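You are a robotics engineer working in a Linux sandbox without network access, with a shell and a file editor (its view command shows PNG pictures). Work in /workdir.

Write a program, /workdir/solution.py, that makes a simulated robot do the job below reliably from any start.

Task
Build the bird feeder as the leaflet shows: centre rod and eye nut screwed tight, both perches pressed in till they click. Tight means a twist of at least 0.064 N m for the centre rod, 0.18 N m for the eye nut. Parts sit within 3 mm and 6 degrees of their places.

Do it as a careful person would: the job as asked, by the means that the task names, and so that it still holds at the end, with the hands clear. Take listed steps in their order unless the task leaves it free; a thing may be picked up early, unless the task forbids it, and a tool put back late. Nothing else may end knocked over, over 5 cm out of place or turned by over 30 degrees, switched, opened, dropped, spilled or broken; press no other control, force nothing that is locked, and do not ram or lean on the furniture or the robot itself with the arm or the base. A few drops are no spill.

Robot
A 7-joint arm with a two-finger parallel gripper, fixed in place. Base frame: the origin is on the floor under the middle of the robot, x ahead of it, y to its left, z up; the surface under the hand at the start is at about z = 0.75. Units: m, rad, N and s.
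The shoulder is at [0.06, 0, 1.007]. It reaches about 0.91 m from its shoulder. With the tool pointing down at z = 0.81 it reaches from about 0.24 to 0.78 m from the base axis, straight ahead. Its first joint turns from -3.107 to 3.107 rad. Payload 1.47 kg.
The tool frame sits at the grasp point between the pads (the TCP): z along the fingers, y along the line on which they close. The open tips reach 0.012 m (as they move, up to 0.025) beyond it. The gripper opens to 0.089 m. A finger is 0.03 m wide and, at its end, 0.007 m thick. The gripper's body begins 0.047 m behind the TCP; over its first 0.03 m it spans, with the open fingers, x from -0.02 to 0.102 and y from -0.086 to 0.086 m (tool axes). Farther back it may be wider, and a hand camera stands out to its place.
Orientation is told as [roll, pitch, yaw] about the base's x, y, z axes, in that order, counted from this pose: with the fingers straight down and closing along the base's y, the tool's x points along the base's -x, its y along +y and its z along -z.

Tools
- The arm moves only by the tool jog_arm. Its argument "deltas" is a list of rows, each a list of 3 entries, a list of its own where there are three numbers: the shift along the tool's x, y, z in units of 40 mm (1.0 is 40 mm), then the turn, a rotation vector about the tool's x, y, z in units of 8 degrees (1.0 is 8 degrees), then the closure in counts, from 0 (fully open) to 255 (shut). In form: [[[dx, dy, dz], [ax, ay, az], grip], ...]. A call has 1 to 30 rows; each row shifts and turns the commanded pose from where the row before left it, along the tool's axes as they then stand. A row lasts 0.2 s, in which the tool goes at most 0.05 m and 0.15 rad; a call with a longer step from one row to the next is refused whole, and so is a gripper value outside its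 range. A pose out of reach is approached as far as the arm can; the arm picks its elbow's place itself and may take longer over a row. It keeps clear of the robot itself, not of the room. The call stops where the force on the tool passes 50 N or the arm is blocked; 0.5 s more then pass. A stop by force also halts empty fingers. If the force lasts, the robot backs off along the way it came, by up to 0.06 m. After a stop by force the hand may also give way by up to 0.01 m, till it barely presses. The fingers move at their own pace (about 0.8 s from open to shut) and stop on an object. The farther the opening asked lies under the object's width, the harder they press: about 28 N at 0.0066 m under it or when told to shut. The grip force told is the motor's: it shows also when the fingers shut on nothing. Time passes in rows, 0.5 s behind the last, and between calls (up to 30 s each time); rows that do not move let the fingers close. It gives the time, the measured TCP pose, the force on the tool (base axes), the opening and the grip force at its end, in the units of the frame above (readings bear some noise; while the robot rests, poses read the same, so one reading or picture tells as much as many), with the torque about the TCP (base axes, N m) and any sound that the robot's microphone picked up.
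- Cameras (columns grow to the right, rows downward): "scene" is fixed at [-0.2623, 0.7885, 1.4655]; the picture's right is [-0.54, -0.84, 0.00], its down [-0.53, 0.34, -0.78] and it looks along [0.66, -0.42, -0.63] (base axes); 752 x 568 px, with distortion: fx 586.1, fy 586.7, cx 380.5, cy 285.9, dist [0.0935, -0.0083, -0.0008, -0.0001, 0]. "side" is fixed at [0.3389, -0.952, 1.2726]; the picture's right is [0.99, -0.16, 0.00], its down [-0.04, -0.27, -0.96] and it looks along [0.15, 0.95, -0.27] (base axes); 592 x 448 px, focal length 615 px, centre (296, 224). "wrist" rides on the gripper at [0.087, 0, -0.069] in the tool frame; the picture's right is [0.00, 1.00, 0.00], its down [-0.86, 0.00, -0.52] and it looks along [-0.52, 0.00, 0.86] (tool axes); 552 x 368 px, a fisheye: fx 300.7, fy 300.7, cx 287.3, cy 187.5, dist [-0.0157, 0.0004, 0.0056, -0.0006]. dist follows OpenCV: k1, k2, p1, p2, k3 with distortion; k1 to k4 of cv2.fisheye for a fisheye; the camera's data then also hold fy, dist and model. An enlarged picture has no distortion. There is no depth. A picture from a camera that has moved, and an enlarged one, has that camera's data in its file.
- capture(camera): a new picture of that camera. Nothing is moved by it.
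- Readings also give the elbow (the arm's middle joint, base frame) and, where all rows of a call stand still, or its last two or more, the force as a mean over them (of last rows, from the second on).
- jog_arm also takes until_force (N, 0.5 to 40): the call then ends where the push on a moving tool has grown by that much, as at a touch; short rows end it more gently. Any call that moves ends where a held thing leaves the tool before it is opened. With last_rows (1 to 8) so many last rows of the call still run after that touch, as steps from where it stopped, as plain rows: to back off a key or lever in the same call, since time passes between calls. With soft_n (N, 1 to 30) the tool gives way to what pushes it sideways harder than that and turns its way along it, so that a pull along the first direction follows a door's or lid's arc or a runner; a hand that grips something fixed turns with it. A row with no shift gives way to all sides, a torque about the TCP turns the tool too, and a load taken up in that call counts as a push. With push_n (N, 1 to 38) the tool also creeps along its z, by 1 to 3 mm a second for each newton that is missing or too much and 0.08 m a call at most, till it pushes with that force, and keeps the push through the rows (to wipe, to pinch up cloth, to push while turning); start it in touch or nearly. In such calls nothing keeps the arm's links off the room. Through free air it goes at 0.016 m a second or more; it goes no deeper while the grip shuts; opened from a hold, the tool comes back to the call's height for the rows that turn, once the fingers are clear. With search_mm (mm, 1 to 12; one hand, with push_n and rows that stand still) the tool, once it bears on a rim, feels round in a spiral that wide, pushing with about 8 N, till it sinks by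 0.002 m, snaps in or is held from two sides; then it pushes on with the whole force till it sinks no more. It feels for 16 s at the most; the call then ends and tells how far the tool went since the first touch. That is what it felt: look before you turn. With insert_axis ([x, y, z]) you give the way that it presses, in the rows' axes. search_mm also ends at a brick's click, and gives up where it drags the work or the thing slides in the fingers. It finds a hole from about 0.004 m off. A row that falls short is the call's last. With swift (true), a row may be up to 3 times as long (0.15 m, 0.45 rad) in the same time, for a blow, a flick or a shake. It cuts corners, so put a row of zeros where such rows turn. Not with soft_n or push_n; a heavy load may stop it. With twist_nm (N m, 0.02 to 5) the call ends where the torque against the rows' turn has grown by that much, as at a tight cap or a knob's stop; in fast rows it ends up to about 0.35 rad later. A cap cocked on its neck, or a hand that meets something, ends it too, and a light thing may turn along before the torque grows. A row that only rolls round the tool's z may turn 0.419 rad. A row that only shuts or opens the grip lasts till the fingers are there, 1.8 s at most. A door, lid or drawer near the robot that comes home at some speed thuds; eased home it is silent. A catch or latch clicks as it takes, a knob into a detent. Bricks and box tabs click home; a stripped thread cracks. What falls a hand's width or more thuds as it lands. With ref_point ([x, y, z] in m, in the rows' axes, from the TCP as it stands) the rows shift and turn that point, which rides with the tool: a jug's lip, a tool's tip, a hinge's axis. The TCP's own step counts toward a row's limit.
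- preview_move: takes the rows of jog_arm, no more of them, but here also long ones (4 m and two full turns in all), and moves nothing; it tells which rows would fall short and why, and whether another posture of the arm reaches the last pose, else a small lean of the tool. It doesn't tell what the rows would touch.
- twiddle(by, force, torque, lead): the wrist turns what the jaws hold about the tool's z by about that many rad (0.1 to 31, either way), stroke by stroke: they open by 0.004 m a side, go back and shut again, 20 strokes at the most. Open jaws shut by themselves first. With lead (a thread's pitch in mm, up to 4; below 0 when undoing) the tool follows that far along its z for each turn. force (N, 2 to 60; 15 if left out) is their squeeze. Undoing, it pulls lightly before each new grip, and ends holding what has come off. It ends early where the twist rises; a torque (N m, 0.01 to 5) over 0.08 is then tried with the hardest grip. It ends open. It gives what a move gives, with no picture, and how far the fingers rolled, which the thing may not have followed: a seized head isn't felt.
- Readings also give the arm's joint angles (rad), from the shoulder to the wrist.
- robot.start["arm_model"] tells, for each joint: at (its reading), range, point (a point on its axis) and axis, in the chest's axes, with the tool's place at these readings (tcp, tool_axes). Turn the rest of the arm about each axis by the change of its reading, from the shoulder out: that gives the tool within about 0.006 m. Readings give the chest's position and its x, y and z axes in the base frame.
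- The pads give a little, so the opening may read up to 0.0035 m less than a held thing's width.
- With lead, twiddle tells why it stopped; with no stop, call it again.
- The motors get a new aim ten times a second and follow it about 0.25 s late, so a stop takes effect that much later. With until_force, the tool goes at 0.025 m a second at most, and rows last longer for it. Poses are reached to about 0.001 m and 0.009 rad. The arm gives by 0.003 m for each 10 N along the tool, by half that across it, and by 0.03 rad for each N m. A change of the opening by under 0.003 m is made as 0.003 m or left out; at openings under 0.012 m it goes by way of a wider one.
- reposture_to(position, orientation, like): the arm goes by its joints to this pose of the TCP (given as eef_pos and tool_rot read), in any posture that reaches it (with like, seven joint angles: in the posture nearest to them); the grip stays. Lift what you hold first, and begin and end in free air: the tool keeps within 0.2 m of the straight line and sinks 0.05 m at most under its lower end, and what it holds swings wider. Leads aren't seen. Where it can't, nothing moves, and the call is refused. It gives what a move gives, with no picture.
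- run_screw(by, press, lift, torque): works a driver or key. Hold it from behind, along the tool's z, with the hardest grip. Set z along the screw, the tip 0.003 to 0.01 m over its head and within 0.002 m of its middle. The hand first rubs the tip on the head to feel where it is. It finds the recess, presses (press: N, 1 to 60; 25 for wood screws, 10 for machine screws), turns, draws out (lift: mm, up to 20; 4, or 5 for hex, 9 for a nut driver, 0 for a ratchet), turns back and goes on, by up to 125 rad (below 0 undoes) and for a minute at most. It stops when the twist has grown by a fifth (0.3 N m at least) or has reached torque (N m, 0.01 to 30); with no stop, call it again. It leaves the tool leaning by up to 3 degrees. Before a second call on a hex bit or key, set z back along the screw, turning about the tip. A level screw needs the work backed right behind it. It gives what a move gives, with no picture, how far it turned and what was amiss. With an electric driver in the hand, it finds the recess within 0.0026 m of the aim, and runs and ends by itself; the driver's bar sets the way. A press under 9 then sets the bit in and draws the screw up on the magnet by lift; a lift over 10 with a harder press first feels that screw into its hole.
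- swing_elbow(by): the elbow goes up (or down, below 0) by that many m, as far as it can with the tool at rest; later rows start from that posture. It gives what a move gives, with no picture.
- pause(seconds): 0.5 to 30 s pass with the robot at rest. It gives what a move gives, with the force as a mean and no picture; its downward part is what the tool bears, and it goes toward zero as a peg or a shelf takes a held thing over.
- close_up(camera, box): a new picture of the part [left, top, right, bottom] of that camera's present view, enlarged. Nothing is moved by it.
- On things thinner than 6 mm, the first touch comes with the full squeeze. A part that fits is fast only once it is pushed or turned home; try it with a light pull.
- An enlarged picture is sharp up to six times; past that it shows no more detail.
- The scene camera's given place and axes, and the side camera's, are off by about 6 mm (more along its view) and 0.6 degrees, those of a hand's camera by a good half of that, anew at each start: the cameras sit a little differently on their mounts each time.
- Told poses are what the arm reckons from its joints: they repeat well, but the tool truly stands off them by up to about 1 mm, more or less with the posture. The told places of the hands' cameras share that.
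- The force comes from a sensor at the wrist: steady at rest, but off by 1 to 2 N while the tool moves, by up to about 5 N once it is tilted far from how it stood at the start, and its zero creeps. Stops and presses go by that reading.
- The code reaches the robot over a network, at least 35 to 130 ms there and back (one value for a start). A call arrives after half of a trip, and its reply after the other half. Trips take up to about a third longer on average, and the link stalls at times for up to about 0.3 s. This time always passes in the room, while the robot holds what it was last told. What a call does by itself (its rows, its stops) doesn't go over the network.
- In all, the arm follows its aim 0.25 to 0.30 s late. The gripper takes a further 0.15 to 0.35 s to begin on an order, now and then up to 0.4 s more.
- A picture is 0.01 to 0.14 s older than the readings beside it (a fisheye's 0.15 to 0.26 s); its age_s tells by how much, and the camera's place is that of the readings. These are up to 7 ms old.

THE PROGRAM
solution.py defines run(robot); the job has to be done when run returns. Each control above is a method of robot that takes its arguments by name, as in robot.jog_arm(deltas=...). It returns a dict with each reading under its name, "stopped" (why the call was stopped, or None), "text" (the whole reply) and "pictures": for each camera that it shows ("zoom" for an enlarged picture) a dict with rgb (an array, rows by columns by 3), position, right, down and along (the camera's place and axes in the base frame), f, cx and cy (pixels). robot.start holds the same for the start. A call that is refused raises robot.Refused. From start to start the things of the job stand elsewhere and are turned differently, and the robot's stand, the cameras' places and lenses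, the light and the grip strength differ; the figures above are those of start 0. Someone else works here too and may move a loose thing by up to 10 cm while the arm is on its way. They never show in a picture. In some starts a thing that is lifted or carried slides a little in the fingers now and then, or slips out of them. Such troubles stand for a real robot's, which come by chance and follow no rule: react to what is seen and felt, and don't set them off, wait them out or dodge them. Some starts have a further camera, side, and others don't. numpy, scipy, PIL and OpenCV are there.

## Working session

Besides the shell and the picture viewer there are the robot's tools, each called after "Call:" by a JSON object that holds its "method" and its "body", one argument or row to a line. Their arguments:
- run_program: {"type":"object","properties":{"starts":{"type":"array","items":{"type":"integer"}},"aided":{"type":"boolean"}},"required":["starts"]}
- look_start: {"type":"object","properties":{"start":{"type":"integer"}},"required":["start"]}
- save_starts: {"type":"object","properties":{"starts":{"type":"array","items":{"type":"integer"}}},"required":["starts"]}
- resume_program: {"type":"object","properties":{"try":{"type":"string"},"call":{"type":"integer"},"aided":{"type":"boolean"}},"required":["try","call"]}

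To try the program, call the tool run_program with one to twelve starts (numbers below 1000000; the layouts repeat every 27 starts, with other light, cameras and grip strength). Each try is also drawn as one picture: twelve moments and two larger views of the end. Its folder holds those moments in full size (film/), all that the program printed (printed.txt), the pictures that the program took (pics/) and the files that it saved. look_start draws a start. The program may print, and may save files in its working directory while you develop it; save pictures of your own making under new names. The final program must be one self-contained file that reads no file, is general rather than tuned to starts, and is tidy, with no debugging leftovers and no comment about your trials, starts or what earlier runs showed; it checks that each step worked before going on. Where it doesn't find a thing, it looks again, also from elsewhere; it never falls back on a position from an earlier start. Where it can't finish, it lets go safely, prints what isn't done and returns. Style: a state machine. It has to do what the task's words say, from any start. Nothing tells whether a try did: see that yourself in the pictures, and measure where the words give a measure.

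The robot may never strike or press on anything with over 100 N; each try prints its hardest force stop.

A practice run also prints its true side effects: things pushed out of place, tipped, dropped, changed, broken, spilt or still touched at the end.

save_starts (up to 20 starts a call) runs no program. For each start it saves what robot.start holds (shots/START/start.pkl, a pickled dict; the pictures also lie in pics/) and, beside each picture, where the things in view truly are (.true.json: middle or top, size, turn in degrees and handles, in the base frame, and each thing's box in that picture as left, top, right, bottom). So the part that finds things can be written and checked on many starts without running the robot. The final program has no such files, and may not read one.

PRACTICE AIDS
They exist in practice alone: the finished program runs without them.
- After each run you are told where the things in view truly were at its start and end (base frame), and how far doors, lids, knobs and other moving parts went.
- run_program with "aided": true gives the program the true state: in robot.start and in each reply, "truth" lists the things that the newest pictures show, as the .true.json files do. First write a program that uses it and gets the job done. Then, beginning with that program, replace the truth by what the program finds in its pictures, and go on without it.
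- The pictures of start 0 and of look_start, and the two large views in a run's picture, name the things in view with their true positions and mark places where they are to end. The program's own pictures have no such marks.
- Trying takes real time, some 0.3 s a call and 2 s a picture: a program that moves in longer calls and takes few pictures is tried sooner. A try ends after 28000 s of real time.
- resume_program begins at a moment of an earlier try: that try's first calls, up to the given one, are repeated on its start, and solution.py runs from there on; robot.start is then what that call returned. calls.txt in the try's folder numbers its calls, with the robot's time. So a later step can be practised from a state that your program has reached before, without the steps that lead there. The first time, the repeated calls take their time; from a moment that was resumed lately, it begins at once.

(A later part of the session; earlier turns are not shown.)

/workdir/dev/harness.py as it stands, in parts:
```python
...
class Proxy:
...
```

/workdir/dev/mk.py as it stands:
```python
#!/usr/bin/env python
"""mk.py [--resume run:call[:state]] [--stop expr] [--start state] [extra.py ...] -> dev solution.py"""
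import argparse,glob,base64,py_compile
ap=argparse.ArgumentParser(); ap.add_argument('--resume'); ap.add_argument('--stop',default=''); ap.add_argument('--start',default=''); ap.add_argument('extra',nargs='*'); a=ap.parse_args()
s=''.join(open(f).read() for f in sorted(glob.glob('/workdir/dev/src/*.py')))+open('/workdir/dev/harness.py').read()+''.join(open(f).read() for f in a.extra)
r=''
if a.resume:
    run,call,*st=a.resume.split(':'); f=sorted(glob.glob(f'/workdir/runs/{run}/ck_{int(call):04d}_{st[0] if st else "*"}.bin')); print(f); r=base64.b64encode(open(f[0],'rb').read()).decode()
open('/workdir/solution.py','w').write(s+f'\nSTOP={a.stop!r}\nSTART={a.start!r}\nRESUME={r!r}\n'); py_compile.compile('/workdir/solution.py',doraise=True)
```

```bash
cd /workdir/dev && cut -c1-190 ../runs/046_start5417/trace.txt | head -60; ./mk.py --resume 042_start5411:542:set_down --stop 'name=="take"'
```

```text
    [667] t=1036 locate eye nut
    NOTE turned over [-1.46 -0.85  1.93  1.73  0.7   0.85  0.43] [0.74 0.15 0.   1.55 0.   1.44 1.11]
    upright [0.73 0.15 0.01 1.55 0.   1.44 1.11]
    back [ 0.76  0.42 -0.02  1.76 -0.4   0.74  1.11]
    close [(449, 1.34, 0.75), (409, 1.33, 0.75), (270, 1.19, 0.55)]
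    moved [ -1.93  -1.58   0.24   1.41  -5.02 139.89] 
    [678] t=1058 take eye nut
    plan 8.31 False False 32.80 [ 0.   0.  30.3] [ 0.    0.67 -0.74] 0.00 [-0.   -0.98 -0.21] [0. 0. 1.]
    hover 0.71 [ 0.22 -0.66 -0.66  0.09  0.03 -0.29]
    gap 32.80 [-1.11  1.05 -1.82] [ 0.01  0.15 -0.38  0.02 -0.06 -0.02] None
    [687] t=1078 lift eye nut
    in hand 0.69 0.69 153.26 [-0.01 -0.   -0.27] [-0.    0.   -0.   -0.   -0.22  0.  ] 
    [692] t=1081 carry eye nut
    [698] t=1097 line_up eye nut
    in hand 0.85 0.85 144.70 [-0.   -0.43 -0.54] [-0.    0.   -0.    0.    0.14 -0.  ] 
    [702] t=1098 set_down eye nut
    poke -0.14 [-0.52  0.07 -0.14  0.    0.05 -0.22] [-1.4  1.2 -1.1] 32.80 stopped in row 17: t
    [706] t=1107 locate eye nut
    close [(232, 0.71, 0.79), (230, 0.69, 0.74), (230, 0.69, 0.74)]
    moved [  1.29   1.5    1.21   0.19   0.23 178.49] 
    [712] t=1117 take eye nut
    plan 0.00 True False 5.60 [ 0  0 19] [ 0.  0. -1.] 0.00 [0. 0. 1.] [-0.  0.  1.]
    hover 0.79 [-0.47  0.22  0.01  0.28 -0.14 -0.18]
    gap 5.90 [-0.59  0.68 -1.15] [-0.01 -0.14  0.97 -0.04  0.31  0.12] None
    [718] t=1128 lift eye nut
    in hand 0.83 0.83 73.30 [-0.   -0.04 -0.5 ] [-0.    0.    0.   -0.   -0.04  0.  ] 
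    [723] t=1131 carry eye nut
    [726] t=1140 line_up eye nut
    floor 0.94 217.00 [ 0.09  0.28 -0.22  0.   -0.   -0.04]
    in hand 0.82 0.82 74.79 [-0.01 -0.31 -0.32] [-0.    0.    0.   -0.   -0.23  0.  ] 
    [731] t=1142 lower eye nut
    down 0.94 [-0.78 -0.01  0.94  0.2   0.29 -0.1 ] [-1.4  1.3  3.4] 5.90 
    [732] t=1145 centre_grip eye nut
    [732] t=1145 screw eye nut
    end 1144.90
['/workdir/runs/042_start5411/ck_0542_set_down.bin']
```

Call:
{"method": "resume_program", "body": {
  "try": "042_start5411",
  "call": 542
}}

```text
start 5411: the program ran to its end; ended at 920 s after 19 calls; force stops 0; side effects: none; picture: runs/047_start5411/film.png
truly, at the start (base frame, m): seed wedge middle [0.069, 0.426, 0.78], turned 96.0 degrees; gable wall middle [0.159, 0.548, 0.82], turned -45.0 degrees; clear pane middle [0.253, 0.585, 0.796], turned -45.0 degrees; trough board middle [0.52, 0.011, 0.78], turned -45.0 degrees; seed cup middle [0.432, 0.003, 0.766], turned -42.0 degrees; gable wall middle [0.216, 0.491, 0.82], turned 135.0 degrees; clear pane middle [0.281, 0.614, 0.796], turned -45.0 degrees; trough board middle [0.548, 0.039, 0.78], turned -45.0 degrees; seed cup middle [0.602, -0.046, 0.778], turned 155.0 degrees; feeder roof middle [0.725, 0.159, 0.786], turned -43.0 degrees; centre rod middle [0.205, 0.368, 0.835], turned -45.0 degrees; perch middle [0.59, 0.067, 0.775], turned -45.0 degrees; perch middle [0.616, 0.093, 0.775], turned -45.0 degrees; eye nut middle [0.258, 0.45, 0.769], turned 60.0 degrees; feeder floor middle [0.403, 0.318, 0.778], turned -45.0 degrees; feeder project board middle [0.4, 0.315, 0.764], turned -45.0 degrees
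truly, at the end (base frame, m): seed wedge middle [0.402, 0.319, 0.786], turned 135.0 degrees; gable wall middle [0.362, 0.359, 0.822], turned -45.0 degrees; clear pane middle [0.427, 0.342, 0.824], turned 135.0 degrees; trough board middle [0.52, 0.011, 0.78], turned -45.0 degrees; seed cup middle [0.432, 0.003, 0.766], turned -42.0 degrees; gable wall middle [0.442, 0.279, 0.822], turned 135.0 degrees; clear pane middle [0.378, 0.296, 0.824], turned -45.0 degrees; trough board middle [0.546, 0.041, 0.828], turned 39.0 degrees; seed cup middle [0.602, -0.046, 0.778], turned 155.0 degrees; feeder roof middle [0.726, 0.161, 0.785], turned -43.0 degrees; centre rod middle [0.402, 0.319, 0.842], turned -39.0 degrees; perch middle [0.59, 0.067, 0.775], turned -45.0 degrees; perch middle [0.616, 0.093, 0.775], turned -45.0 degrees; eye nut middle [0.258, 0.451, 0.769], turned 61.0 degrees; feeder floor middle [0.402, 0.319, 0.778], turned -45.0 degrees; feeder project board middle [0.399, 0.315, 0.764], turned -45.0 degrees
```

```bash
cd /workdir/dev && cut -c1-150 ../runs/047_start5411/trace.txt | head -70
```

```text
    [542] t=884 set_down first trough board
    poke 9.54 [-0.24 -0.21  7.56  0.08 -8.11  0.22] [ 1.1  0.9 -2.1] 27.90 stopped in row 13: t
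    poke 7.54 [-0.46 -0.29  5.56  0.08 -8.11  0.28] [ 0.5  0.8 -1.4] 27.90 stopped in row 11: t
    poke 1.54 [-0.18 -1.58 -0.43  0.29 -8.1   3.31] [ 1.   0.9 -2.1] 27.90 stopped in row 16: t
    righted 0.05235987755982989 0.58 [-0.59 -1.53  0.56 -0.05 -0.09  2.9 ] [ 0.9  0.9 -2. ] 27.90 stopped in row 7: th
    [552] t=903 locate first trough board
    seen at 0.52 0.44 [ 1.79  0.86 -0.97  1.82  0.97  0.41]
    moved [-0.13  1.31 -0.23 -1.82 -0.24  0.  ] 
    [561] t=919 take first trough board
    end 919.20
```

```bash
cd /workdir/dev && cat > noside.py <<'EOF'

_init = Proxy.__init__
def _no_side(s, robot):
    _init(s, robot); s.start = {**robot.start, "pictures": {k: v for k, v in robot.start["pictures"].items() if k != "side"}}
Proxy.__init__ = _no_side
EOF
./mk.py noside.py && cp -r src old/src_048
```

```text
(no output)
```

Call:
{"method": "run_program", "body": {
  "starts": [5423,5424,5425,5426,8116,8117,8122,8118]
}}

```text
start 5423: the program ran to its end; ended at 1487 s after 922 calls; force stops 0; side effects: none; picture: runs/048_start5423/film.png
truly, at the start (base frame, m): seed wedge middle [0.221, 0.303, 0.78], turned -59.0 degrees; gable wall middle [0.124, 0.583, 0.82], turned -45.0 degrees; clear pane middle [0.218, 0.621, 0.796], turned -45.0 degrees; trough board middle [0.484, 0.046, 0.78], turned -45.0 degrees; seed cup middle [0.267, 0.192, 0.771], turned 69.0 degrees; gable wall middle [0.18, 0.527, 0.82], turned 135.0 degrees; clear pane middle [0.246, 0.649, 0.796], turned -45.0 degrees; trough board middle [0.513, 0.074, 0.78], turned -45.0 degrees; seed cup middle [0.578, -0.005, 0.778], turned -95.0 degrees; feeder roof middle [0.668, 0.213, 0.79], turned 36.0 degrees; centre rod middle [0.17, 0.403, 0.835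], turned -45.0 degrees; perch middle [0.555, 0.103, 0.775], turned -45.0 degrees; perch middle [0.581, 0.128, 0.775], turned -45.0 degrees; eye nut middle [0.431, 0.482, 0.769], turned 150.0 degrees
truly, at the end (base frame, m): seed wedge middle [0.368, 0.353, 0.786], turned 135.0 degrees; gable wall middle [0.328, 0.393, 0.822], turned -45.0 degrees; clear pane middle [0.392, 0.377, 0.824], turned -45.0 degrees; trough board middle [0.326, 0.312, 0.782], turned 135.0 degrees; seed cup middle [0.434, 0.286, 0.784], turned -46.0 degrees; gable wall middle [0.407, 0.313, 0.822], turned 135.0 degrees; clear pane middle [0.343, 0.33, 0.824], turned -45.0 degrees; trough board middle [0.41, 0.394, 0.782], turned 135.0 degrees; seed cup middle [0.302, 0.42, 0.784], turned 92.0 degrees; feeder roof middle [0.368, 0.353, 0.872], turned -45.0 degrees; centre rod middle [0.368, 0.353, 0.842], turned -75.0 degrees; perch middle [0.308, 0.294, 0.793], turned -45.0 degrees; perch middle [0.427, 0.412, 0.793], turned -45.0 degrees; eye nut middle [0.368, 0.353, 0.925], turned 66.0 degrees; feeder floor middle [0.368, 0.353, 0.778], turned -45.0 degrees; feeder project board middle [0.364, 0.35, 0.764], turned -45.0 degrees
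Centre rod: tight at 0.17 N m.
First pane: it does not sit in its place.
First perch: it has clicked.
Second perch: it has clicked.
Eye nut: tight at 0.27 N m.
The bird feeder is built.

start 5424: the program ran to its end; ended at 1473 s after 911 calls; force stops 0; side effects: none; picture: runs/048_start5424/film.png
truly, at the start (base frame, m): seed wedge middle [0.464, 0.523, 0.78], turned -61.0 degrees; gable wall middle [0.194, 0.583, 0.82], turned -45.0 degrees; clear pane middle [0.289, 0.621, 0.796], turned -45.0 degrees; trough board middle [0.555, 0.046, 0.78], turned -45.0 degrees; seed cup middle [0.486, 0.112, 0.778], turned -146.0 degrees; gable wall middle [0.251, 0.527, 0.82], turned 135.0 degrees; clear pane middle [0.317, 0.649, 0.796], turned -45.0 degrees; trough board middle [0.583, 0.074, 0.78], turned -45.0 degrees; seed cup middle [0.326, 0.257, 0.778], turned 150.0 degrees; feeder roof middle [0.742, 0.199, 0.788], turned 135.0 degrees; centre rod middle [0.24, 0.403, 0.835], turned -45.0 degrees; perch middle [0.626, 0.103, 0.775], turned -45.0 degrees; perch middle [0.651, 0.128, 0.775], turned -45.0 degrees; eye nut middle [0.265, 0.465, 0.769], turned -174.0 degrees; feeder floor middle [0.438, 0.354, 0.778], turned -45.0 degrees; feeder project board middle [0.435, 0.35, 0.764], turned -45.0 degrees
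truly, at the end (base frame, m): seed wedge middle [0.437, 0.354, 0.786], turned 135.0 degrees; gable wall middle [0.398, 0.394, 0.822], turned -45.0 degrees; clear pane middle [0.462, 0.378, 0.824], turned -45.0 degrees; trough board middle [0.395, 0.312, 0.782], turned 135.0 degrees; seed cup middle [0.371, 0.42, 0.784], turned 40.0 degrees; gable wall middle [0.477, 0.314, 0.822], turned 135.0 degrees; clear pane middle [0.414, 0.33, 0.824], turned 135.0 degrees; trough board middle [0.479, 0.396, 0.782], turned 135.0 degrees; seed cup middle [0.504, 0.288, 0.784], turned 65.0 degrees; feeder roof middle [0.437, 0.354, 0.872], turned 135.0 degrees; centre rod middle [0.437, 0.354, 0.842], turned -45.0 degrees; perch middle [0.378, 0.295, 0.793], turned -45.0 degrees; perch middle [0.497, 0.413, 0.793], turned -45.0 degrees; eye nut middle [0.437, 0.354, 0.925], turned -96.0 degrees; feeder floor middle [0.437, 0.354, 0.778], turned -45.0 degrees; feeder project board middle [0.435, 0.35, 0.764], turned -45.0 degrees
Centre rod: tight at 0.11 N m.
First trough board: it does not go in.
First seed cup: it has moved.
First seed cup: it has moved.
First perch: it has clicked.
Second perch: it has clicked.
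Eye nut: tight at 0.27 N m.
The bird feeder is built.

start 5425: the program ran to its end; ended at 1540 s after 891 calls; force stops 0; side effects: none; picture: runs/048_start5425/film.png
truly, at the start (base frame, m): seed wedge middle [0.03, 0.536, 0.78], turned 159.0 degrees; gable wall middle [0.159, 0.619, 0.82], turned -45.0 degrees; clear pane middle [0.253, 0.656, 0.796], turned -45.0 degrees; trough board middle [0.52, 0.081, 0.78], turned -45.0 degrees; seed cup middle [0.416, 0.171, 0.778], turned 13.0 degrees; gable wall middle [0.216, 0.562, 0.82], turned 135.0 degrees; clear pane middle [0.281, 0.684, 0.796], turned -45.0 degrees; trough board middle [0.548, 0.11, 0.78], turned -45.0 degrees; seed cup middle [0.589, 0.428, 0.778], turned 48.0 degrees; feeder roof middle [0.64, 0.296, 0.79], turned -30.0 degrees; centre rod middle [0.205, 0.438, 0.835], turned -45.0 degrees; perch middle [0.59, 0.138, 0.775], turned -45.0 degrees; perch middle [0.616, 0.163, 0.775], turned -45.0 degrees; eye nut middle [0.061, 0.608, 0.769], turned -116.0 degrees; feeder floor middle [0.403, 0.389, 0.778], turned -45.0 degrees; feeder project board middle [0.4, 0.385, 0.764], turned -45.0 degrees
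truly, at the end (base frame, m): seed wedge middle [0.402, 0.39, 0.786], turned 135.0 degrees; gable wall middle [0.363, 0.43, 0.822], turned -45.0 degrees; clear pane middle [0.427, 0.413, 0.824], turned -45.0 degrees; trough board middle [0.361, 0.348, 0.782], turned 135.0 degrees; seed cup middle [0.337, 0.456, 0.784], turned -101.0 degrees; gable wall middle [0.442, 0.35, 0.822], turned 135.0 degrees; clear pane middle [0.378, 0.366, 0.824], turned -45.0 degrees; trough board middle [0.444, 0.432, 0.782], turned -45.0 degrees; seed cup middle [0.469, 0.324, 0.784], turned 67.0 degrees; feeder roof middle [0.402, 0.39, 0.872], turned 135.0 degrees; centre rod middle [0.403, 0.39, 0.842], turned -46.0 degrees; perch middle [0.343, 0.331, 0.793], turned -45.0 degrees; perch middle [0.462, 0.449, 0.793], turned -45.0 degrees; eye nut middle [0.403, 0.39, 0.925], turned -124.0 degrees; feeder floor middle [0.403, 0.39, 0.778], turned -45.0 degrees; feeder project board middle [0.4, 0.385, 0.764], turned -45.0 degrees
Centre rod: tight at 0.11 N m.
First pane: it slipped out of the fingers.
First perch: it has clicked.
Second perch: it has clicked.
Roof: it slipped out of the fingers.
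Eye nut: it slipped out of the fingers.
Eye nut: tight at 0.27 N m.
The bird feeder is built.

start 5426: the program ran to its end; ended at 1460 s after 845 calls; force stops 0; side effects: none; picture: runs/048_start5426/film.png
truly, at the start (base frame, m): seed wedge middle [0.144, 0.443, 0.78], turned 59.0 degrees; gable wall middle [0.23, 0.548, 0.82], turned -45.0 degrees; clear pane middle [0.324, 0.585, 0.796], turned -45.0 degrees; trough board middle [0.59, 0.011, 0.78], turned -45.0 degrees; seed cup middle [0.367, 0.194, 0.778], turned 78.0 degrees; gable wall middle [0.286, 0.491, 0.82], turned 135.0 degrees; clear pane middle [0.352, 0.614, 0.796], turned -45.0 degrees; trough board middle [0.619, 0.039, 0.78], turned -45.0 degrees; seed cup middle [0.53, 0.486, 0.778], turned 144.0 degrees; feeder roof middle [0.756, 0.17, 0.79], turned 49.0 degrees; centre rod middle [0.276, 0.368, 0.835], turned -45.0 degrees; perch middle [0.661, 0.067, 0.775], turned -45.0 degrees; perch middle [0.687, 0.093, 0.775], turned -45.0 degrees; eye nut middle [0.423, 0.537, 0.769], turned 82.0 degrees
truly, at the end (base frame, m): seed wedge middle [0.474, 0.319, 0.786], turned 134.0 degrees; gable wall middle [0.435, 0.359, 0.822], turned -46.0 degrees; clear pane middle [0.498, 0.342, 0.824], turned 134.0 degrees; trough board middle [0.432, 0.278, 0.782], turned 134.0 degrees; seed cup middle [0.408, 0.386, 0.784], turned -43.0 degrees; gable wall middle [0.513, 0.279, 0.822], turned 134.0 degrees; clear pane middle [0.45, 0.294, 0.824], turned -46.0 degrees; trough board middle [0.516, 0.36, 0.782], turned 134.0 degrees; seed cup middle [0.54, 0.252, 0.784], turned -179.0 degrees; feeder roof middle [0.475, 0.318, 0.872], turned -46.0 degrees; centre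 rod middle [0.474, 0.319, 0.842], turned 179.0 degrees; perch middle [0.414, 0.26, 0.793], turned 134.0 degrees; perch middle [0.534, 0.378, 0.793], turned 134.0 degrees; eye nut middle [0.474, 0.319, 0.925], turned 10.0 degrees; feeder floor middle [0.474, 0.319, 0.778], turned -46.0 degrees; feeder project board middle [0.47, 0.315, 0.764], turned -45.0 degrees
Centre rod: tight at 0.18 N m.
First perch: it has clicked.
Second perch: it has clicked.
Eye nut: tight at 0.29 N m.
The bird feeder is built.

start 8116: the program ran to its end; ended at 1427 s after 866 calls; force stops 0; side effects: none; picture: runs/048_start8116/film.png
truly, at the start (base frame, m): seed wedge middle [0.075, 0.522, 0.78], turned 154.0 degrees; gable wall middle [0.159, 0.619, 0.82], turned -45.0 degrees; clear pane middle [0.253, 0.656, 0.796], turned -45.0 degrees; trough board middle [0.52, 0.081, 0.78], turned -45.0 degrees; seed cup middle [0.334, 0.272, 0.778], turned 108.0 degrees; gable wall middle [0.216, 0.562, 0.82], turned 135.0 degrees; clear pane middle [0.281, 0.684, 0.796], turned -45.0 degrees; trough board middle [0.548, 0.11, 0.78], turned -45.0 degrees; seed cup middle [0.421, 0.141, 0.778], turned -69.0 degrees; feeder roof middle [0.719, 0.218, 0.79], turned 43.0 degrees; centre rod middle [0.205, 0.438, 0.835], turned -45.0 degrees; perch middle [0.59, 0.138, 0.775], turned -45.0 degrees; perch middle [0.616, 0.163, 0.775], turned -45.0 degrees; eye nut middle [0.398, 0.603, 0.769], turned 25.0 degrees; feeder floor middle [0.403, 0.389, 0.778], turned -45.0 degrees; feeder project board middle [0.4, 0.385, 0.764], turned -45.0 degrees
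truly, at the end (base frame, m): seed wedge middle [0.403, 0.388, 0.786], turned 135.0 degrees; gable wall middle [0.363, 0.427, 0.822], turned -45.0 degrees; clear pane middle [0.427, 0.411, 0.824], turned 135.0 degrees; trough board middle [0.361, 0.346, 0.782], turned 135.0 degrees; seed cup middle [0.336, 0.455, 0.784], turned -178.0 degrees; gable wall middle [0.442, 0.348, 0.822], turned 135.0 degrees; clear pane middle [0.379, 0.363, 0.824], turned 135.0 degrees; trough board middle [0.445, 0.429, 0.782], turned -45.0 degrees; seed cup middle [0.469, 0.321, 0.784], turned -12.0 degrees; feeder roof middle [0.403, 0.388, 0.872], turned 135.0 degrees; centre rod middle [0.403, 0.388, 0.842], turned -45.0 degrees; perch middle [0.343, 0.329, 0.793], turned 135.0 degrees; perch middle [0.462, 0.447, 0.793], turned 135.0 degrees; eye nut middle [0.403, 0.388, 0.925], turned -114.0 degrees; feeder floor middle [0.403, 0.388, 0.778], turned -45.0 degrees; feeder project board middle [0.399, 0.385, 0.764], turned -45.0 degrees
Centre rod: tight at 0.10 N m.
First seed cup: it has moved.
First seed cup: it is not where it was.
First perch: it has clicked.
Second perch: it has clicked.
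Eye nut: tight at 0.29 N m.
The bird feeder is built.

start 8117: the program ran to its end; ended at 1328 s after 803 calls; force stops 0; side effects: none; picture: runs/048_start8117/film.png
truly, at the start (base frame, m): seed wedge middle [0.319, 0.337, 0.78], turned 103.0 degrees; gable wall middle [0.45, 0.325, 0.82], turned -90.0 degrees; clear pane middle [0.543, 0.285, 0.796], turned -90.0 degrees; trough board middle [0.325, -0.31, 0.78], turned -90.0 degrees; seed cup middle [0.296, -0.2, 0.778], turned -40.0 degrees; gable wall middle [0.45, 0.245, 0.82], turned 90.0 degrees; clear pane middle [0.583, 0.285, 0.796], turned -90.0 degrees; trough board middle [0.365, -0.31, 0.78], turned -90.0 degrees; seed cup middle [0.604, 0.045, 0.778], turned 40.0 degrees; feeder roof middle [0.597, -0.333, 0.79], turned -171.0 degrees; centre rod middle [0.355, 0.165, 0.835], turned -90.0 degrees; perch middle [0.415, -0.32, 0.775], turned -90.0 degrees; perch middle [0.451, -0.32, 0.775], turned -90.0 degrees; eye nut middle [0.568, 0.384, 0.769], turned 12.0 degrees; feeder floor middle [0.46, -0.01, 0.778], turned -90.0 degrees; feeder project board middle [0.455, -0.01, 0.764], turned -90.0 degrees
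truly, at the end (base frame, m): seed wedge middle [0.459, -0.009, 0.786], turned 90.0 degrees; gable wall middle [0.459, 0.047, 0.822], turned -90.0 degrees; clear pane middle [0.494, -0.01, 0.824], turned -90.0 degrees; trough board middle [0.401, -0.009, 0.782], turned 90.0 degrees; seed cup middle [0.459, 0.085, 0.784], turned -146.0 degrees; gable wall middle [0.459, -0.066, 0.822], turned 90.0 degrees; clear pane middle [0.425, -0.008, 0.824], turned -90.0 degrees; trough board middle [0.518, -0.01, 0.782], turned -90.0 degrees; seed cup middle [0.459, -0.103, 0.784], turned -58.0 degrees; feeder roof middle [0.459, -0.009, 0.872], turned -90.0 degrees; centre rod middle [0.459, -0.009, 0.842], turned -90.0 degrees; perch middle [0.375, -0.009, 0.793], turned -90.0 degrees; perch middle [0.543, -0.009, 0.793], turned -90.0 degrees; eye nut middle [0.46, -0.009, 0.925], turned -144.0 degrees; feeder floor middle [0.459, -0.009, 0.778], turned -90.0 degrees; feeder project board middle [0.455, -0.01, 0.764], turned -90.0 degrees
Centre rod: tight at 0.12 N m.
First perch: it has clicked.
Second perch: it has clicked.
Eye nut: tight at 0.27 N m.
The bird feeder is built.

start 8122: the program ran to its end; ended at 1354 s after 644 calls; force stops 0; side effects: bf eye on the floor; picture: runs/048_start8122/film.png
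truly, at the start (base frame, m): seed wedge middle [0.032, 0.452, 0.78], turned 132.0 degrees; gable wall middle [0.159, 0.548, 0.82], turned -45.0 degrees; clear pane middle [0.253, 0.585, 0.796], turned -45.0 degrees; trough board middle [0.52, 0.011, 0.78], turned -45.0 degrees; seed cup middle [0.576, 0.366, 0.778], turned -121.0 degrees; gable wall middle [0.216, 0.491, 0.82], turned 135.0 degrees; clear pane middle [0.281, 0.614, 0.796], turned -45.0 degrees; trough board middle [0.548, 0.039, 0.78], turned -45.0 degrees; seed cup middle [0.503, -0.07, 0.766], turned -44.0 degrees; feeder roof middle [0.721, 0.214, 0.79], turned 43.0 degrees; centre rod middle [0.205, 0.368, 0.835], turned -45.0 degrees; perch middle [0.59, 0.067, 0.775], turned -45.0 degrees; perch middle [0.616, 0.093, 0.775], turned -45.0 degrees; eye nut middle [0.126, 0.335, 0.761], turned -169.0 degrees; feeder floor middle [0.403, 0.318, 0.778], turned -45.0 degrees; feeder project board middle [0.4, 0.315, 0.764], turned -45.0 degrees
truly, at the end (base frame, m): seed wedge middle [0.373, 0.248, 0.786], turned 145.0 degrees; gable wall middle [0.327, 0.28, 0.822], turned -35.0 degrees; clear pane middle [0.186, 0.481, 0.777], turned -29.0 degrees; trough board middle [0.541, -0.035, 0.78], turned -35.0 degrees; seed cup middle [0.536, 0.324, 0.778], turned -111.0 degrees; gable wall middle [0.419, 0.216, 0.822], turned 145.0 degrees; clear pane middle [0.201, 0.516, 0.796], turned -35.0 degrees; trough board middle [0.564, -0.002, 0.78], turned -35.0 degrees; seed cup middle [0.503, -0.073, 0.766], turned -41.0 degrees; feeder roof middle [0.704, 0.2, 0.79], turned 53.0 degrees; centre rod middle [0.373, 0.248, 0.842], turned -35.0 degrees; perch middle [0.601, 0.033, 0.775], turned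 -35.0 degrees; perch middle [0.622, 0.062, 0.775], turned -35.0 degrees; eye nut middle [-0.13, 0.493, 0.007], turned -15.0 degrees; feeder floor middle [0.373, 0.248, 0.778], turned -35.0 degrees; feeder project board middle [0.371, 0.244, 0.764], turned -35.0 degrees
Centre rod: tight at 0.16 N m.
First gable wall: it is not where it was.
First pane: it is not where it was.
First pane: the fingers did not get it.
First pane: the fingers met something.
First pane: the fingers did not get it.
First pane: it has moved.
First pane: the fingers did not get it.
First pane: the fingers did not get it.
First pane: the fingers did not get it.
First pane: it has moved.
First pane: the fingers met something.
First pane: the fingers met something.
First pane: the fingers met something.
First pane: the fingers met something.
First pane: the fingers met something.
First pane: the fingers met something.
First pane: it does not come to its place.
First pane: given up.
Not done: first pane, second pane, first trough board, second trough board, first seed cup, second seed cup, first perch, second perch, roof, eye nut.

start 8118: the program ran to its end; ended at 1300 s after 782 calls; force stops 0; side effects: none; picture: runs/048_start8118/film.png
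truly, at the start (base frame, m): seed wedge middle [0.029, 0.525, 0.78], turned -128.0 degrees; gable wall middle [0.124, 0.583, 0.82], turned -45.0 degrees; clear pane middle [0.218, 0.621, 0.796], turned -45.0 degrees; trough board middle [0.484, 0.046, 0.78], turned -45.0 degrees; seed cup middle [0.491, 0.223, 0.778], turned 50.0 degrees; gable wall middle [0.18, 0.527, 0.82], turned 135.0 degrees; clear pane middle [0.246, 0.649, 0.796], turned -45.0 degrees; trough board middle [0.513, 0.074, 0.78], turned -45.0 degrees; seed cup middle [0.294, 0.225, 0.778], turned 71.0 degrees; feeder roof middle [0.703, 0.231, 0.79], turned 24.0 degrees; centre rod middle [0.17, 0.403, 0.835], turned -45.0 degrees; perch middle [0.555, 0.103, 0.775], turned -45.0 degrees; perch middle [0.581, 0.128, 0.775], turned -45.0 degrees; eye nut middle [0.571, 0.359, 0.769], turned -166.0 degrees; feeder floor middle [0.368, 0.354, 0.778], turned -45.0 degrees; feeder project board middle [0.364, 0.35, 0.764], turned -45.0 degrees
truly, at the end (base frame, m): seed wedge middle [0.366, 0.354, 0.786], turned 135.0 degrees; gable wall middle [0.327, 0.394, 0.822], turned -45.0 degrees; clear pane middle [0.391, 0.377, 0.824], turned -45.0 degrees; trough board middle [0.325, 0.312, 0.782], turned -45.0 degrees; seed cup middle [0.432, 0.287, 0.784], turned 105.0 degrees; gable wall middle [0.407, 0.314, 0.822], turned 135.0 degrees; clear pane middle [0.344, 0.33, 0.824], turned -45.0 degrees; trough board middle [0.409, 0.395, 0.782], turned -45.0 degrees; seed cup middle [0.3, 0.42, 0.784], turned 57.0 degrees; feeder roof middle [0.367, 0.353, 0.872], turned 135.0 degrees; centre rod middle [0.367, 0.354, 0.842], turned -45.0 degrees; perch middle [0.307, 0.295, 0.793], turned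 135.0 degrees; perch middle [0.426, 0.413, 0.793], turned 135.0 degrees; eye nut middle [0.367, 0.354, 0.925], turned -119.0 degrees; feeder floor middle [0.367, 0.354, 0.778], turned -45.0 degrees; feeder project board middle [0.364, 0.35, 0.764], turned -45.0 degrees
Centre rod: tight at 0.13 N m.
First perch: it has clicked.
Second perch: it has clicked.
Eye nut: tight at 0.29 N m.
The bird feeder is built.
```

```bash
cd /workdir/runs; cut -c1-200 048_start8122/trace.txt | sed -n 1,150p
```

```text
    [0] t=0 find_board 
    [0] t=0 calibrate 
    shares [0.95, 0.92, 0.94, 0.94, 0.95]
    [15] t=22 touch_floor 
    shares [0.95, 0.92, 0.94, 0.94, 0.95]
    calibrated 0.14 [402.64 316.58 761.58] [-2.06  3.08  8.61 -0.08  0.82 -1.01]
    [22] t=37 survey 
    racks [0.53, 0.4]
    room [ 559.7 -532.3 1425.5] 0.97 528.63 [-0.07 -0.59 -4.33  0.27 -0.11 -0.91]
    leaflet [  3.66 205.    -8.59]
    find roof [716.04 214.23 790.66] 1810.38 1.00 0.79
    find seed wedge [ 35.75 448.38 782.33] 388.43 1.18 0.75
    find first seed cup [576.   368.38 781.24] 366.75 1.34 0.64
    find second seed cup [506.28 -74.97 766.57] 210.76 0.57 0.78
    find eye nut [130.84 331.66 762.3 ] 184.89 0.65 0.70
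    [42] t=64 choose 
    [42] t=64 locate centre rod
    seen at 0.70 0.70 [ 0.1  -0.2  -0.76  0.08  0.26  0.06]
    moved [-1.04  3.74 -0.02 -0.04  0.03 -0.06] 
    [51] t=109 take centre rod
    plan 0.00 True False 12 [ 0  0 80] [ 0.  0. -1.] 0.00 [-0. -0.  1.] [-0. -0.  1.]
    hover 0.71 [ 0.57 -0.13  0.07 -0.2   0.03  0.02]
    gap 11.50 [0.07 0.   0.14] [-0.34  0.71  0.06 -0.29 -0.04 -0.1 ] None
    [58] t=121 lift centre rod
    in hand 0.57 0.66 129.13 [ 0.11  0.02 -0.01] [ 3.96  0.    2.91  0.   -0.31 -0.  ] 
    [62] t=124 carry centre rod
    [66] t=131 line_up centre rod
    floor 0.93 397.80 [ 0.98 -0.92  0.09 -0.02 -0.01  0.  ]
    in hand 0.80 0.80 128.46 [-0.   -0.08 -0.08] [ 0.  -0.  -0.   0.  -0.2 -0. ] 
    [70] t=132 lower centre rod
    down -0.23 [-0.4   1.39 -0.22  0.01 -0.02  0.17] [-0.5  0.8  1.8] 11.50 
    [71] t=135 centre_grip centre rod
    [71] t=135 screw centre rod
    stroke 1 0.709 [0.0, -0.03, 0.01] -0.63 [  -1.07    0.92   -0.63   -0.33   -0.08 -179.87] [-1.7  2.9  1.1] 11.50 
    stroke 2 1.499 [0.08, -0.04, 0.01] -0.73 [ -1.07   1.12  -0.72   0.24   0.06 134.65] [-1.7  2.2  0.8] 11.50 
    stroke 13 0.518 [-0.11, 0.01, -0.08] -6.13 [  -0.58    0.35   -6.13   -0.33   -0.21 -166.69] [-0.6  0.5  0.1] 11.50 stopped in row 12: t
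    [119] t=252 tighten centre rod
    twist 0.00 [(10, 7), (12, 9), (16, 13)]
    [125] t=258 release centre rod
    [127] t=261 check centre rod
    floor 0.93 402.75 [ 0.6  -0.27  0.01 -0.03 -0.03 -0.08]
    check 2 0.78 236.59 [ 0.2  -0.37  0.58  0.39  0.1  -0.  ] 
    [134] t=274 choose centre rod
    [134] t=274 locate seed wedge
    close [(721, 1.14, 0.66), (705, 1.14, 0.71), (511, 0.97, 0.55)]
    moved [  5.06   0.13  -2.03  -6.26   2.74 178.41] 
    [143] t=291 take seed wedge
    plan 3.68 True False 36 [30.   0.   6.5] [-0.42  0.   -0.91] 0.00 [ 0. -0.  1.] [ 0. -0.  1.]
    hover 0.69 [-0.17  1.39 -0.02  0.25  0.13  0.11]
    gap 36.10 [-0.27  0.14  0.72] [-0.38 -0.25  0.17 -0.25 -0.16 -0.2 ] None
    [151] t=311 lift seed wedge
    in hand 0.58 0.58 165.04 [-0.08 -0.21 -0.32] [-0.   -0.    0.   -0.   -0.12 -0.  ] 
    [155] t=314 carry seed wedge
    [159] t=323 line_up seed wedge
    floor 0.92 468.23 [-1.05  3.09  0.16  0.06  0.   -0.1 ]
    in hand 0.73 0.73 205.01 [ 0.01 -0.36 -0.52] [-0.   -0.    0.   -0.   -0.47 -0.  ] 
    [163] t=324 lower seed wedge
    down 99.80 [ 0.33 -1.32 99.8   0.33 -0.32 -0.14] [ 0.4 -0.2  1.2] 36.10 stopped in row 17: t
    felt 18.70 [-0.18 -2.05 18.7   0.27 -0.32 -0.23] [ 1.1  -1.5   0.62] 36.10 
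    down 3.00 [ 0.06 -2.39  3.    0.27 -0.32 -0.35] [-0.4 -0.2 -0.1] 36.10 stopped in row 6: th
    felt -2.15 [-0.67 -2.55 -2.15 -0.09  0.03 -0.58] [-1.23 -1.01  6.49] 36.10 stopped in row 3: it
    down -1.40 [-0.45 -2.59 -1.4  -0.2  -0.09 -0.64] [ 0.1  0.4 -0.4] 36.10 
    [170] t=349 release seed wedge
    [172] t=352 check seed wedge
    floor 0.92 349.65 [-0.56 -2.73 -0.06 -0.02 -0.02  0.21]
    check 2 0.60 368.03 [ 0.1   0.08  0.03 -0.59  0.05 -0.19] 
    [179] t=367 choose seed wedge
    [179] t=367 locate first gable wall
    seen at 0.45 0.49 [-0.03 -5.37 -0.02 -0.99 -1.67 -1.1 ]
    SETBACK it is not where it was
    [187] t=382 recover first gable wall
    [189] t=385 search first gable wall
    find first gable wall [216.99 490.45 821.8 ] 747.33 0.52 0.71
    [199] t=401 locate first gable wall
    seen at 0.59 0.82 [ 2.25 -0.63 -0.2  -0.24 -1.32 -0.1 ]
    moved [ 1.92  0.37 -0.44 -0.21 -1.33  0.11] 
    [206] t=415 take first gable wall
    plan 0.41 True False 12 [  0 -18  80] [ 0.  0. -1.] 0.00 [-0.01  0.01  1.  ] [-0.  0.  1.]
    hover 0.82 [-0.34  0.96 -0.52  0.19  0.22  0.11]
    gap 12.00 [-0.41 -0.31  0.37] [-0.52 -0.17  0.39 -0.26 -0.11  0.28] None
    [212] t=426 lift first gable wall
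    in hand 0.43 0.70 295.76 [0.27 0.03 0.04] [-6.66 -0.    2.2   0.    0.81 -0.  ] 
    [216] t=429 carry first gable wall
    [219] t=436 line_up first gable wall
    floor 0.91 361.85 [-2.19 -0.98  0.39  0.    0.04  0.13]
    in hand 0.51 0.57 288.00 [ 0.05  0.02 -0.06] [ 0.96 -0.    1.98  0.    1.17 -0.  ] 
    [223] t=438 measure first gable wall
    in hand 0.66 0.66 286.17 [ 0.   -0.   -0.25] [ 0.    0.    0.   -0.    0.88 -0.  ] 
    [228] t=442 carry first gable wall
    [231] t=448 line_up first gable wall
    floor 0.89 379.03 [-0.19  0.19 -0.26  0.01  0.01 -0.02]
    in hand 0.59 0.70 284.00 [ 0.11  0.11 -0.12] [ 1.81 -0.    2.38  0.    0.44 -0.  ] 
    [235] t=449 measure first gable wall
    in hand 0.70 0.70 284.05 [-0.   -0.   -0.29] [ 0.   -0.    0.   -0.    0.93  0.  ] 
    [239] t=453 carry first gable wall
    [242] t=458 line_up first gable wall
    floor 0.92 358.02 [-0.07 -0.11  0.06 -0.    0.02 -0.  ]
    in hand 0.62 0.62 286.00 [-0.   -0.02 -0.16] [ 0.    0.    0.    0.    0.74 -0.  ] 
    [246] t=460 tilt_in first gable wall
    stage 13.61 [-1.48 -3.26 14.22 -3.46  7.99  0.14] [-0.9 -0.8  3.8] 12.00 
    stage 13.43 [ 0.64 -0.23 14.12 -3.98  8.27  0.21] [-3.1 -1.3  4.8] 12.00 
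    stage 12.88 [ 1.72  1.44 12.89  0.    0.1   0.22] [-3.  -2.2  9.5] 12.00 
    down 12.83 [ 0.78  1.07 12.83  0.18 -0.02  0.22] [ 0.2 -0.4  0.9] 12.00 stopped in row 3: th
    felt 0.93 [ 1.8   0.72  0.93  0.18  0.61 -1.62] [-0.73 -0.22  6.71] 12.00 stopped in row 3: it
    [252] t=474 release first gable wall
    [254] t=477 check first gable wall
    floor 0.90 288.55 [ 1.69 -0.22 -0.07  0.02 -0.04  0.  ]
    check 2 0.63 469.00 [-0.76 -0.71  0.72  0.15  0.29 -0.31] 
    [260] t=486 choose first gable wall
    [260] t=486 locate second gable wall
    seen at 0.50 0.57 [-0.    0.61  1.97  0.21 -0.44  0.59]
    moved [ 0.14  0.83  0.6   0.01  0.05 -0.42] 
    [270] t=503 take second gable wall
    plan 0.40 True False 12 [ 0 18 80] [ 0.  0. -1.] 0.00 [ 0. -0.  1.] [ 0. -0.  1.]
    hover 0.58 [ 0.87  2.5   0.14 -0.13 -0.2   0.25]
    gap 12.00 [-0.37 -0.4   0.63] [-0.3  -0.25  0.26 -0.32  0.02 -0.02] None
    [276] t=514 lift second gable wall
    in hand 0.76 0.76 379.80 [-0.   -0.09 -0.22] [-0.   -0.    0.    0.    0.07 -0.  ] 
    [280] t=517 carry second gable wall
    [283] t=523 line_up second gable wall
    floor 0.49 271.51 [-0.96 -1.2  -0.11 -0.01  0.01  0.14]
    floor 0.87 302.90 [-1.    2.98 -0.28 -0.01  0.04  0.03]
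    in hand 0.43 0.66 325.78 [ 0.21  0.   -0.02] [ 5.71 -0.   -0.11  0.    0.57 -0.  ] 
    [287] t=524 measure second gable wall
    in hand 0.40 0.71 378.40 [0.33 0.13 0.05] [ 7.52 -0.   -0.39 -0.    0.58 -0.  ] 
    [292] t=530 carry second gable wall
    [295] t=536 line_up second gable wall
    floor 0.94 273.63 [-0.37 -0.15  0.19  0.   -0.   -0.03]
    in hand 0.65 0.65 304.83 [ 0.01 -0.06 -0.19] [-0.   -0.    0.    0.    0.57 -0.  ] 
    [299] t=537 tilt_in second gable wall
    stage 12.36 [ 2.43 -3.57 13.   -3.76 -7.96 -0.2 ] [-0.5 -0.3 -0.5] 12.00 
    stage 10.81 [ 1.41 -0.26 11.58 -4.02 -8.69 -0.5 ] [ 1.7 -3.5  1.3] 12.00 
    stage 8.15 [ 0.11  0.72  8.16  0.16 -0.47 -0.58] [ 0.6 -2.2  1. ] 12.40 
    down 1.67 [ 0.7   0.44  1.67  0.05 -0.3  -0.58] [ 1.2 -1.5  3.9] 12.00 
    down 0.37 [ 0.64  0.94  0.38  0.05 -0.3  -0.58] [-0.4 -4.   8.2] 12.00 
    [305] t=545 release second gable wall
    [307] t=549 check second gable wall
    floor 0.91 219.82 [ 1.79 -0.16  0.07 -0.02  0.03  0.04]
    check 2 0.67 508.00 [-0.55 -1.22 -0.03  0.15 -0.11  0.36] 
    [312] t=553 choose second gable wall
    [312] t=553 locate first pane
    seen at 0.17 0.46 [-0.74  2.77  6.6  -1.27  0.84 -0.03]
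    moved [ 0.69  3.64  6.61 -1.27  0.85 -0.25] 
    [318] t=564 take first pane
    plan 0.71 True False 3 [28  0 40] [ 0.  0. -1.] 0.00 [0.01 0.03 1.  ] [ 0. -0.  1.]
    hover 0.79 [ 0.83  2.05 -0.03 -0.06  0.06 -0.11]
    gap 3.70 [0.41 1.28 0.44] [-0.87  1.48 -0.22 -0.41  0.18  0.28] None
    [324] t=572 lift first pane
    in hand 0.34 0.70 174.98 [0.14 0.37 0.22] [10.24 -0.   13.74 -0.   -1.63 -0.  ] 
    NOTE put back
```

View /workdir/runs/048_start8122/film.png

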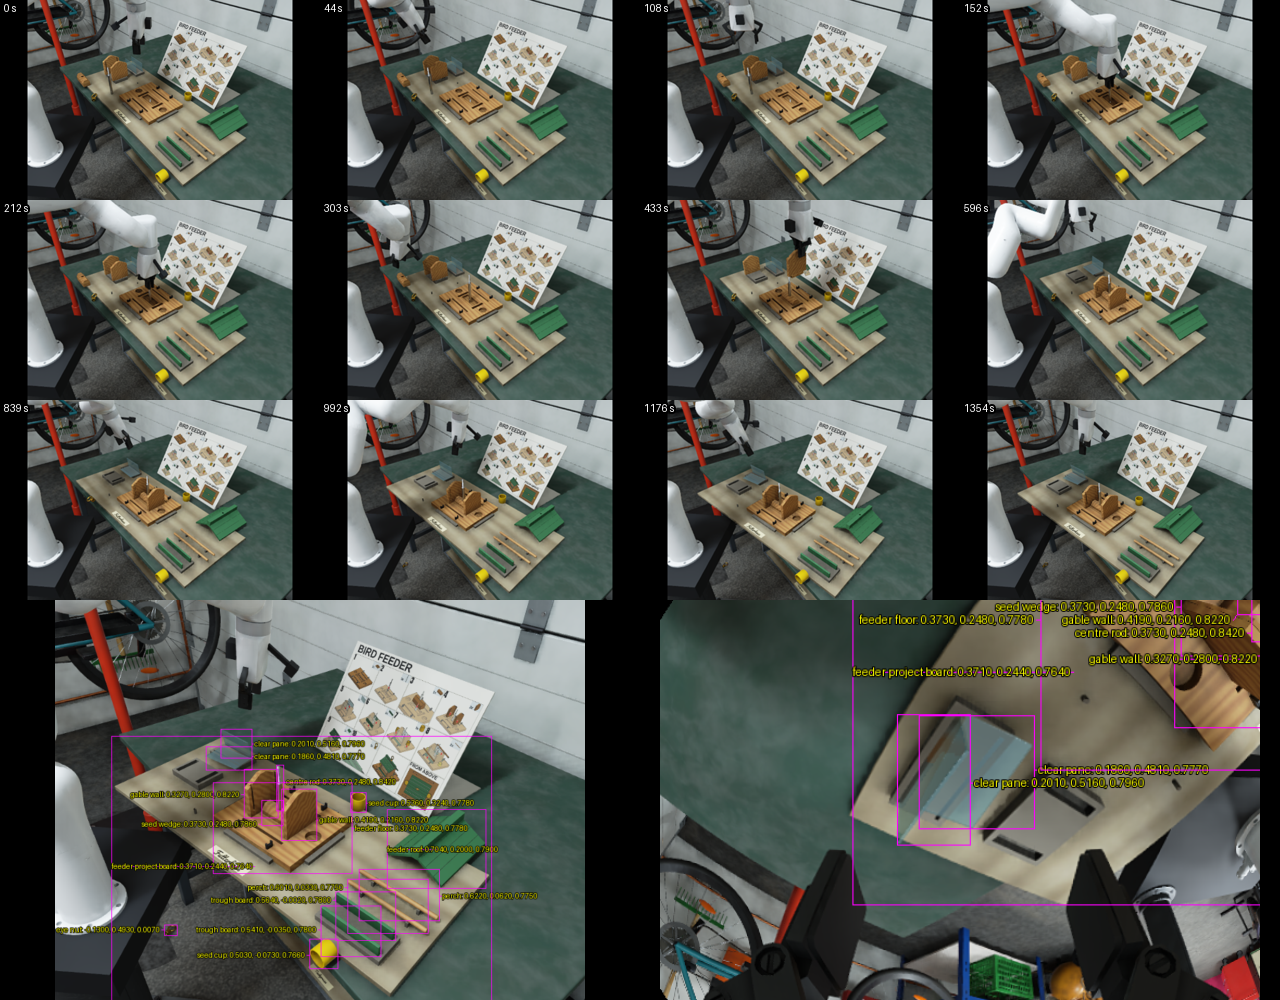

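```bash
cd /workdir/dev; ls; wc -l src/*; ls /workdir/runs | tail -12
```

```text
core.py
data.py
e.py
e1.py
e60.py
e61.py
e62.py
e63.py
e64.py
ed.py
harness.py
hunt2.py
jscan.py
memlog.sh
mk.py
mont.py
ms.py
noside.py
old
pc.py
probe_survey.py
pv.py
rp.py
sb.py
sh.py
slides.py
src
st.py
strip.py
t1.py
t10.py
t11.py
t12.py
t13.py
t14.py
t15.py
t16.py
t17.py
t2.py
t20.py
t21.py
t22.py
t23.py
t24.py
t25.py
t26.py
t27.py
t28.py
t29.py
t3.py
t30.py
t31.py
t32.py
t33.py
t34.py
t35.py
t36.py
t37.py
t38.py
t39.py
t4.py
t40.py
t41.py
t42.py
t43.py
t44.py
t45.py
t46.py
t47.py
t48.py
t49.py
t5.py
t50.py
t51.py
t52.py
t6.py
t7.py
t8.py
t9.py
x0.py
x1.py
x2.py
x3.py
x4.py
x_exp.py
   298 src/a_geometry.py
   347 src/b_shapes.py
   224 src/c_vision.py
   229 src/d_arm.py
   317 src/e_find.py
   181 src/f_world.py
   157 src/g_eyes.py
   294 src/h_plan.py
   748 src/i_build.py
  2795 total
045_start5417
045_start5422
046_start5417
047_start5411
048_start5423
048_start5424
048_start5425
048_start5426
048_start8116
048_start8117
048_start8118
048_start8122
```

```bash
cd /workdir/runs/048_start8122; ls | head -50; wc -l trace.txt; cat printed.txt | tail -40
```

```text
calls.txt
ck_0000_calibrate.bin
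ck_0000_find_board.bin
ck_0015_touch_floor.bin
ck_0022_survey.bin
ck_0042_choose.bin
ck_0042_locate.bin
ck_0051_take.bin
ck_0058_lift.bin
ck_0062_carry.bin
ck_0066_line_up.bin
ck_0070_lower.bin
ck_0071_centre_grip.bin
ck_0071_screw.bin
ck_0119_tighten.bin
ck_0125_release.bin
ck_0127_check.bin
ck_0134_choose.bin
ck_0134_locate.bin
ck_0143_take.bin
ck_0151_lift.bin
ck_0155_carry.bin
ck_0159_line_up.bin
ck_0163_lower.bin
ck_0170_release.bin
ck_0172_check.bin
ck_0179_choose.bin
ck_0179_locate.bin
ck_0187_recover.bin
ck_0189_search.bin
ck_0199_locate.bin
ck_0206_take.bin
ck_0212_lift.bin
ck_0216_carry.bin
ck_0219_line_up.bin
ck_0223_measure.bin
ck_0228_carry.bin
ck_0231_line_up.bin
ck_0235_measure.bin
ck_0239_carry.bin
ck_0242_line_up.bin
ck_0246_tilt_in.bin
ck_0252_release.bin
ck_0254_check.bin
ck_0260_choose.bin
ck_0260_locate.bin
ck_0270_take.bin
ck_0276_lift.bin
ck_0280_carry.bin
ck_0283_line_up.bin
285 trace.txt
Centre rod: tight at 0.16 N m.
First gable wall: it is not where it was.
First pane: it is not where it was.
First pane: the fingers did not get it.
First pane: the fingers met something.
First pane: the fingers did not get it.
First pane: it has moved.
First pane: the fingers did not get it.
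First pane: the fingers did not get it.
First pane: the fingers did not get it.
First pane: it has moved.
First pane: the fingers met something.
First pane: the fingers met something.
First pane: the fingers met something.
First pane: the fingers met something.
First pane: the fingers met something.
First pane: the fingers met something.
First pane: it does not come to its place.
First pane: given up.
Not done: first pane, second pane, first trough board, second trough board, first seed cup, second seed cup, first perch, second perch, roof, eye nut.
```

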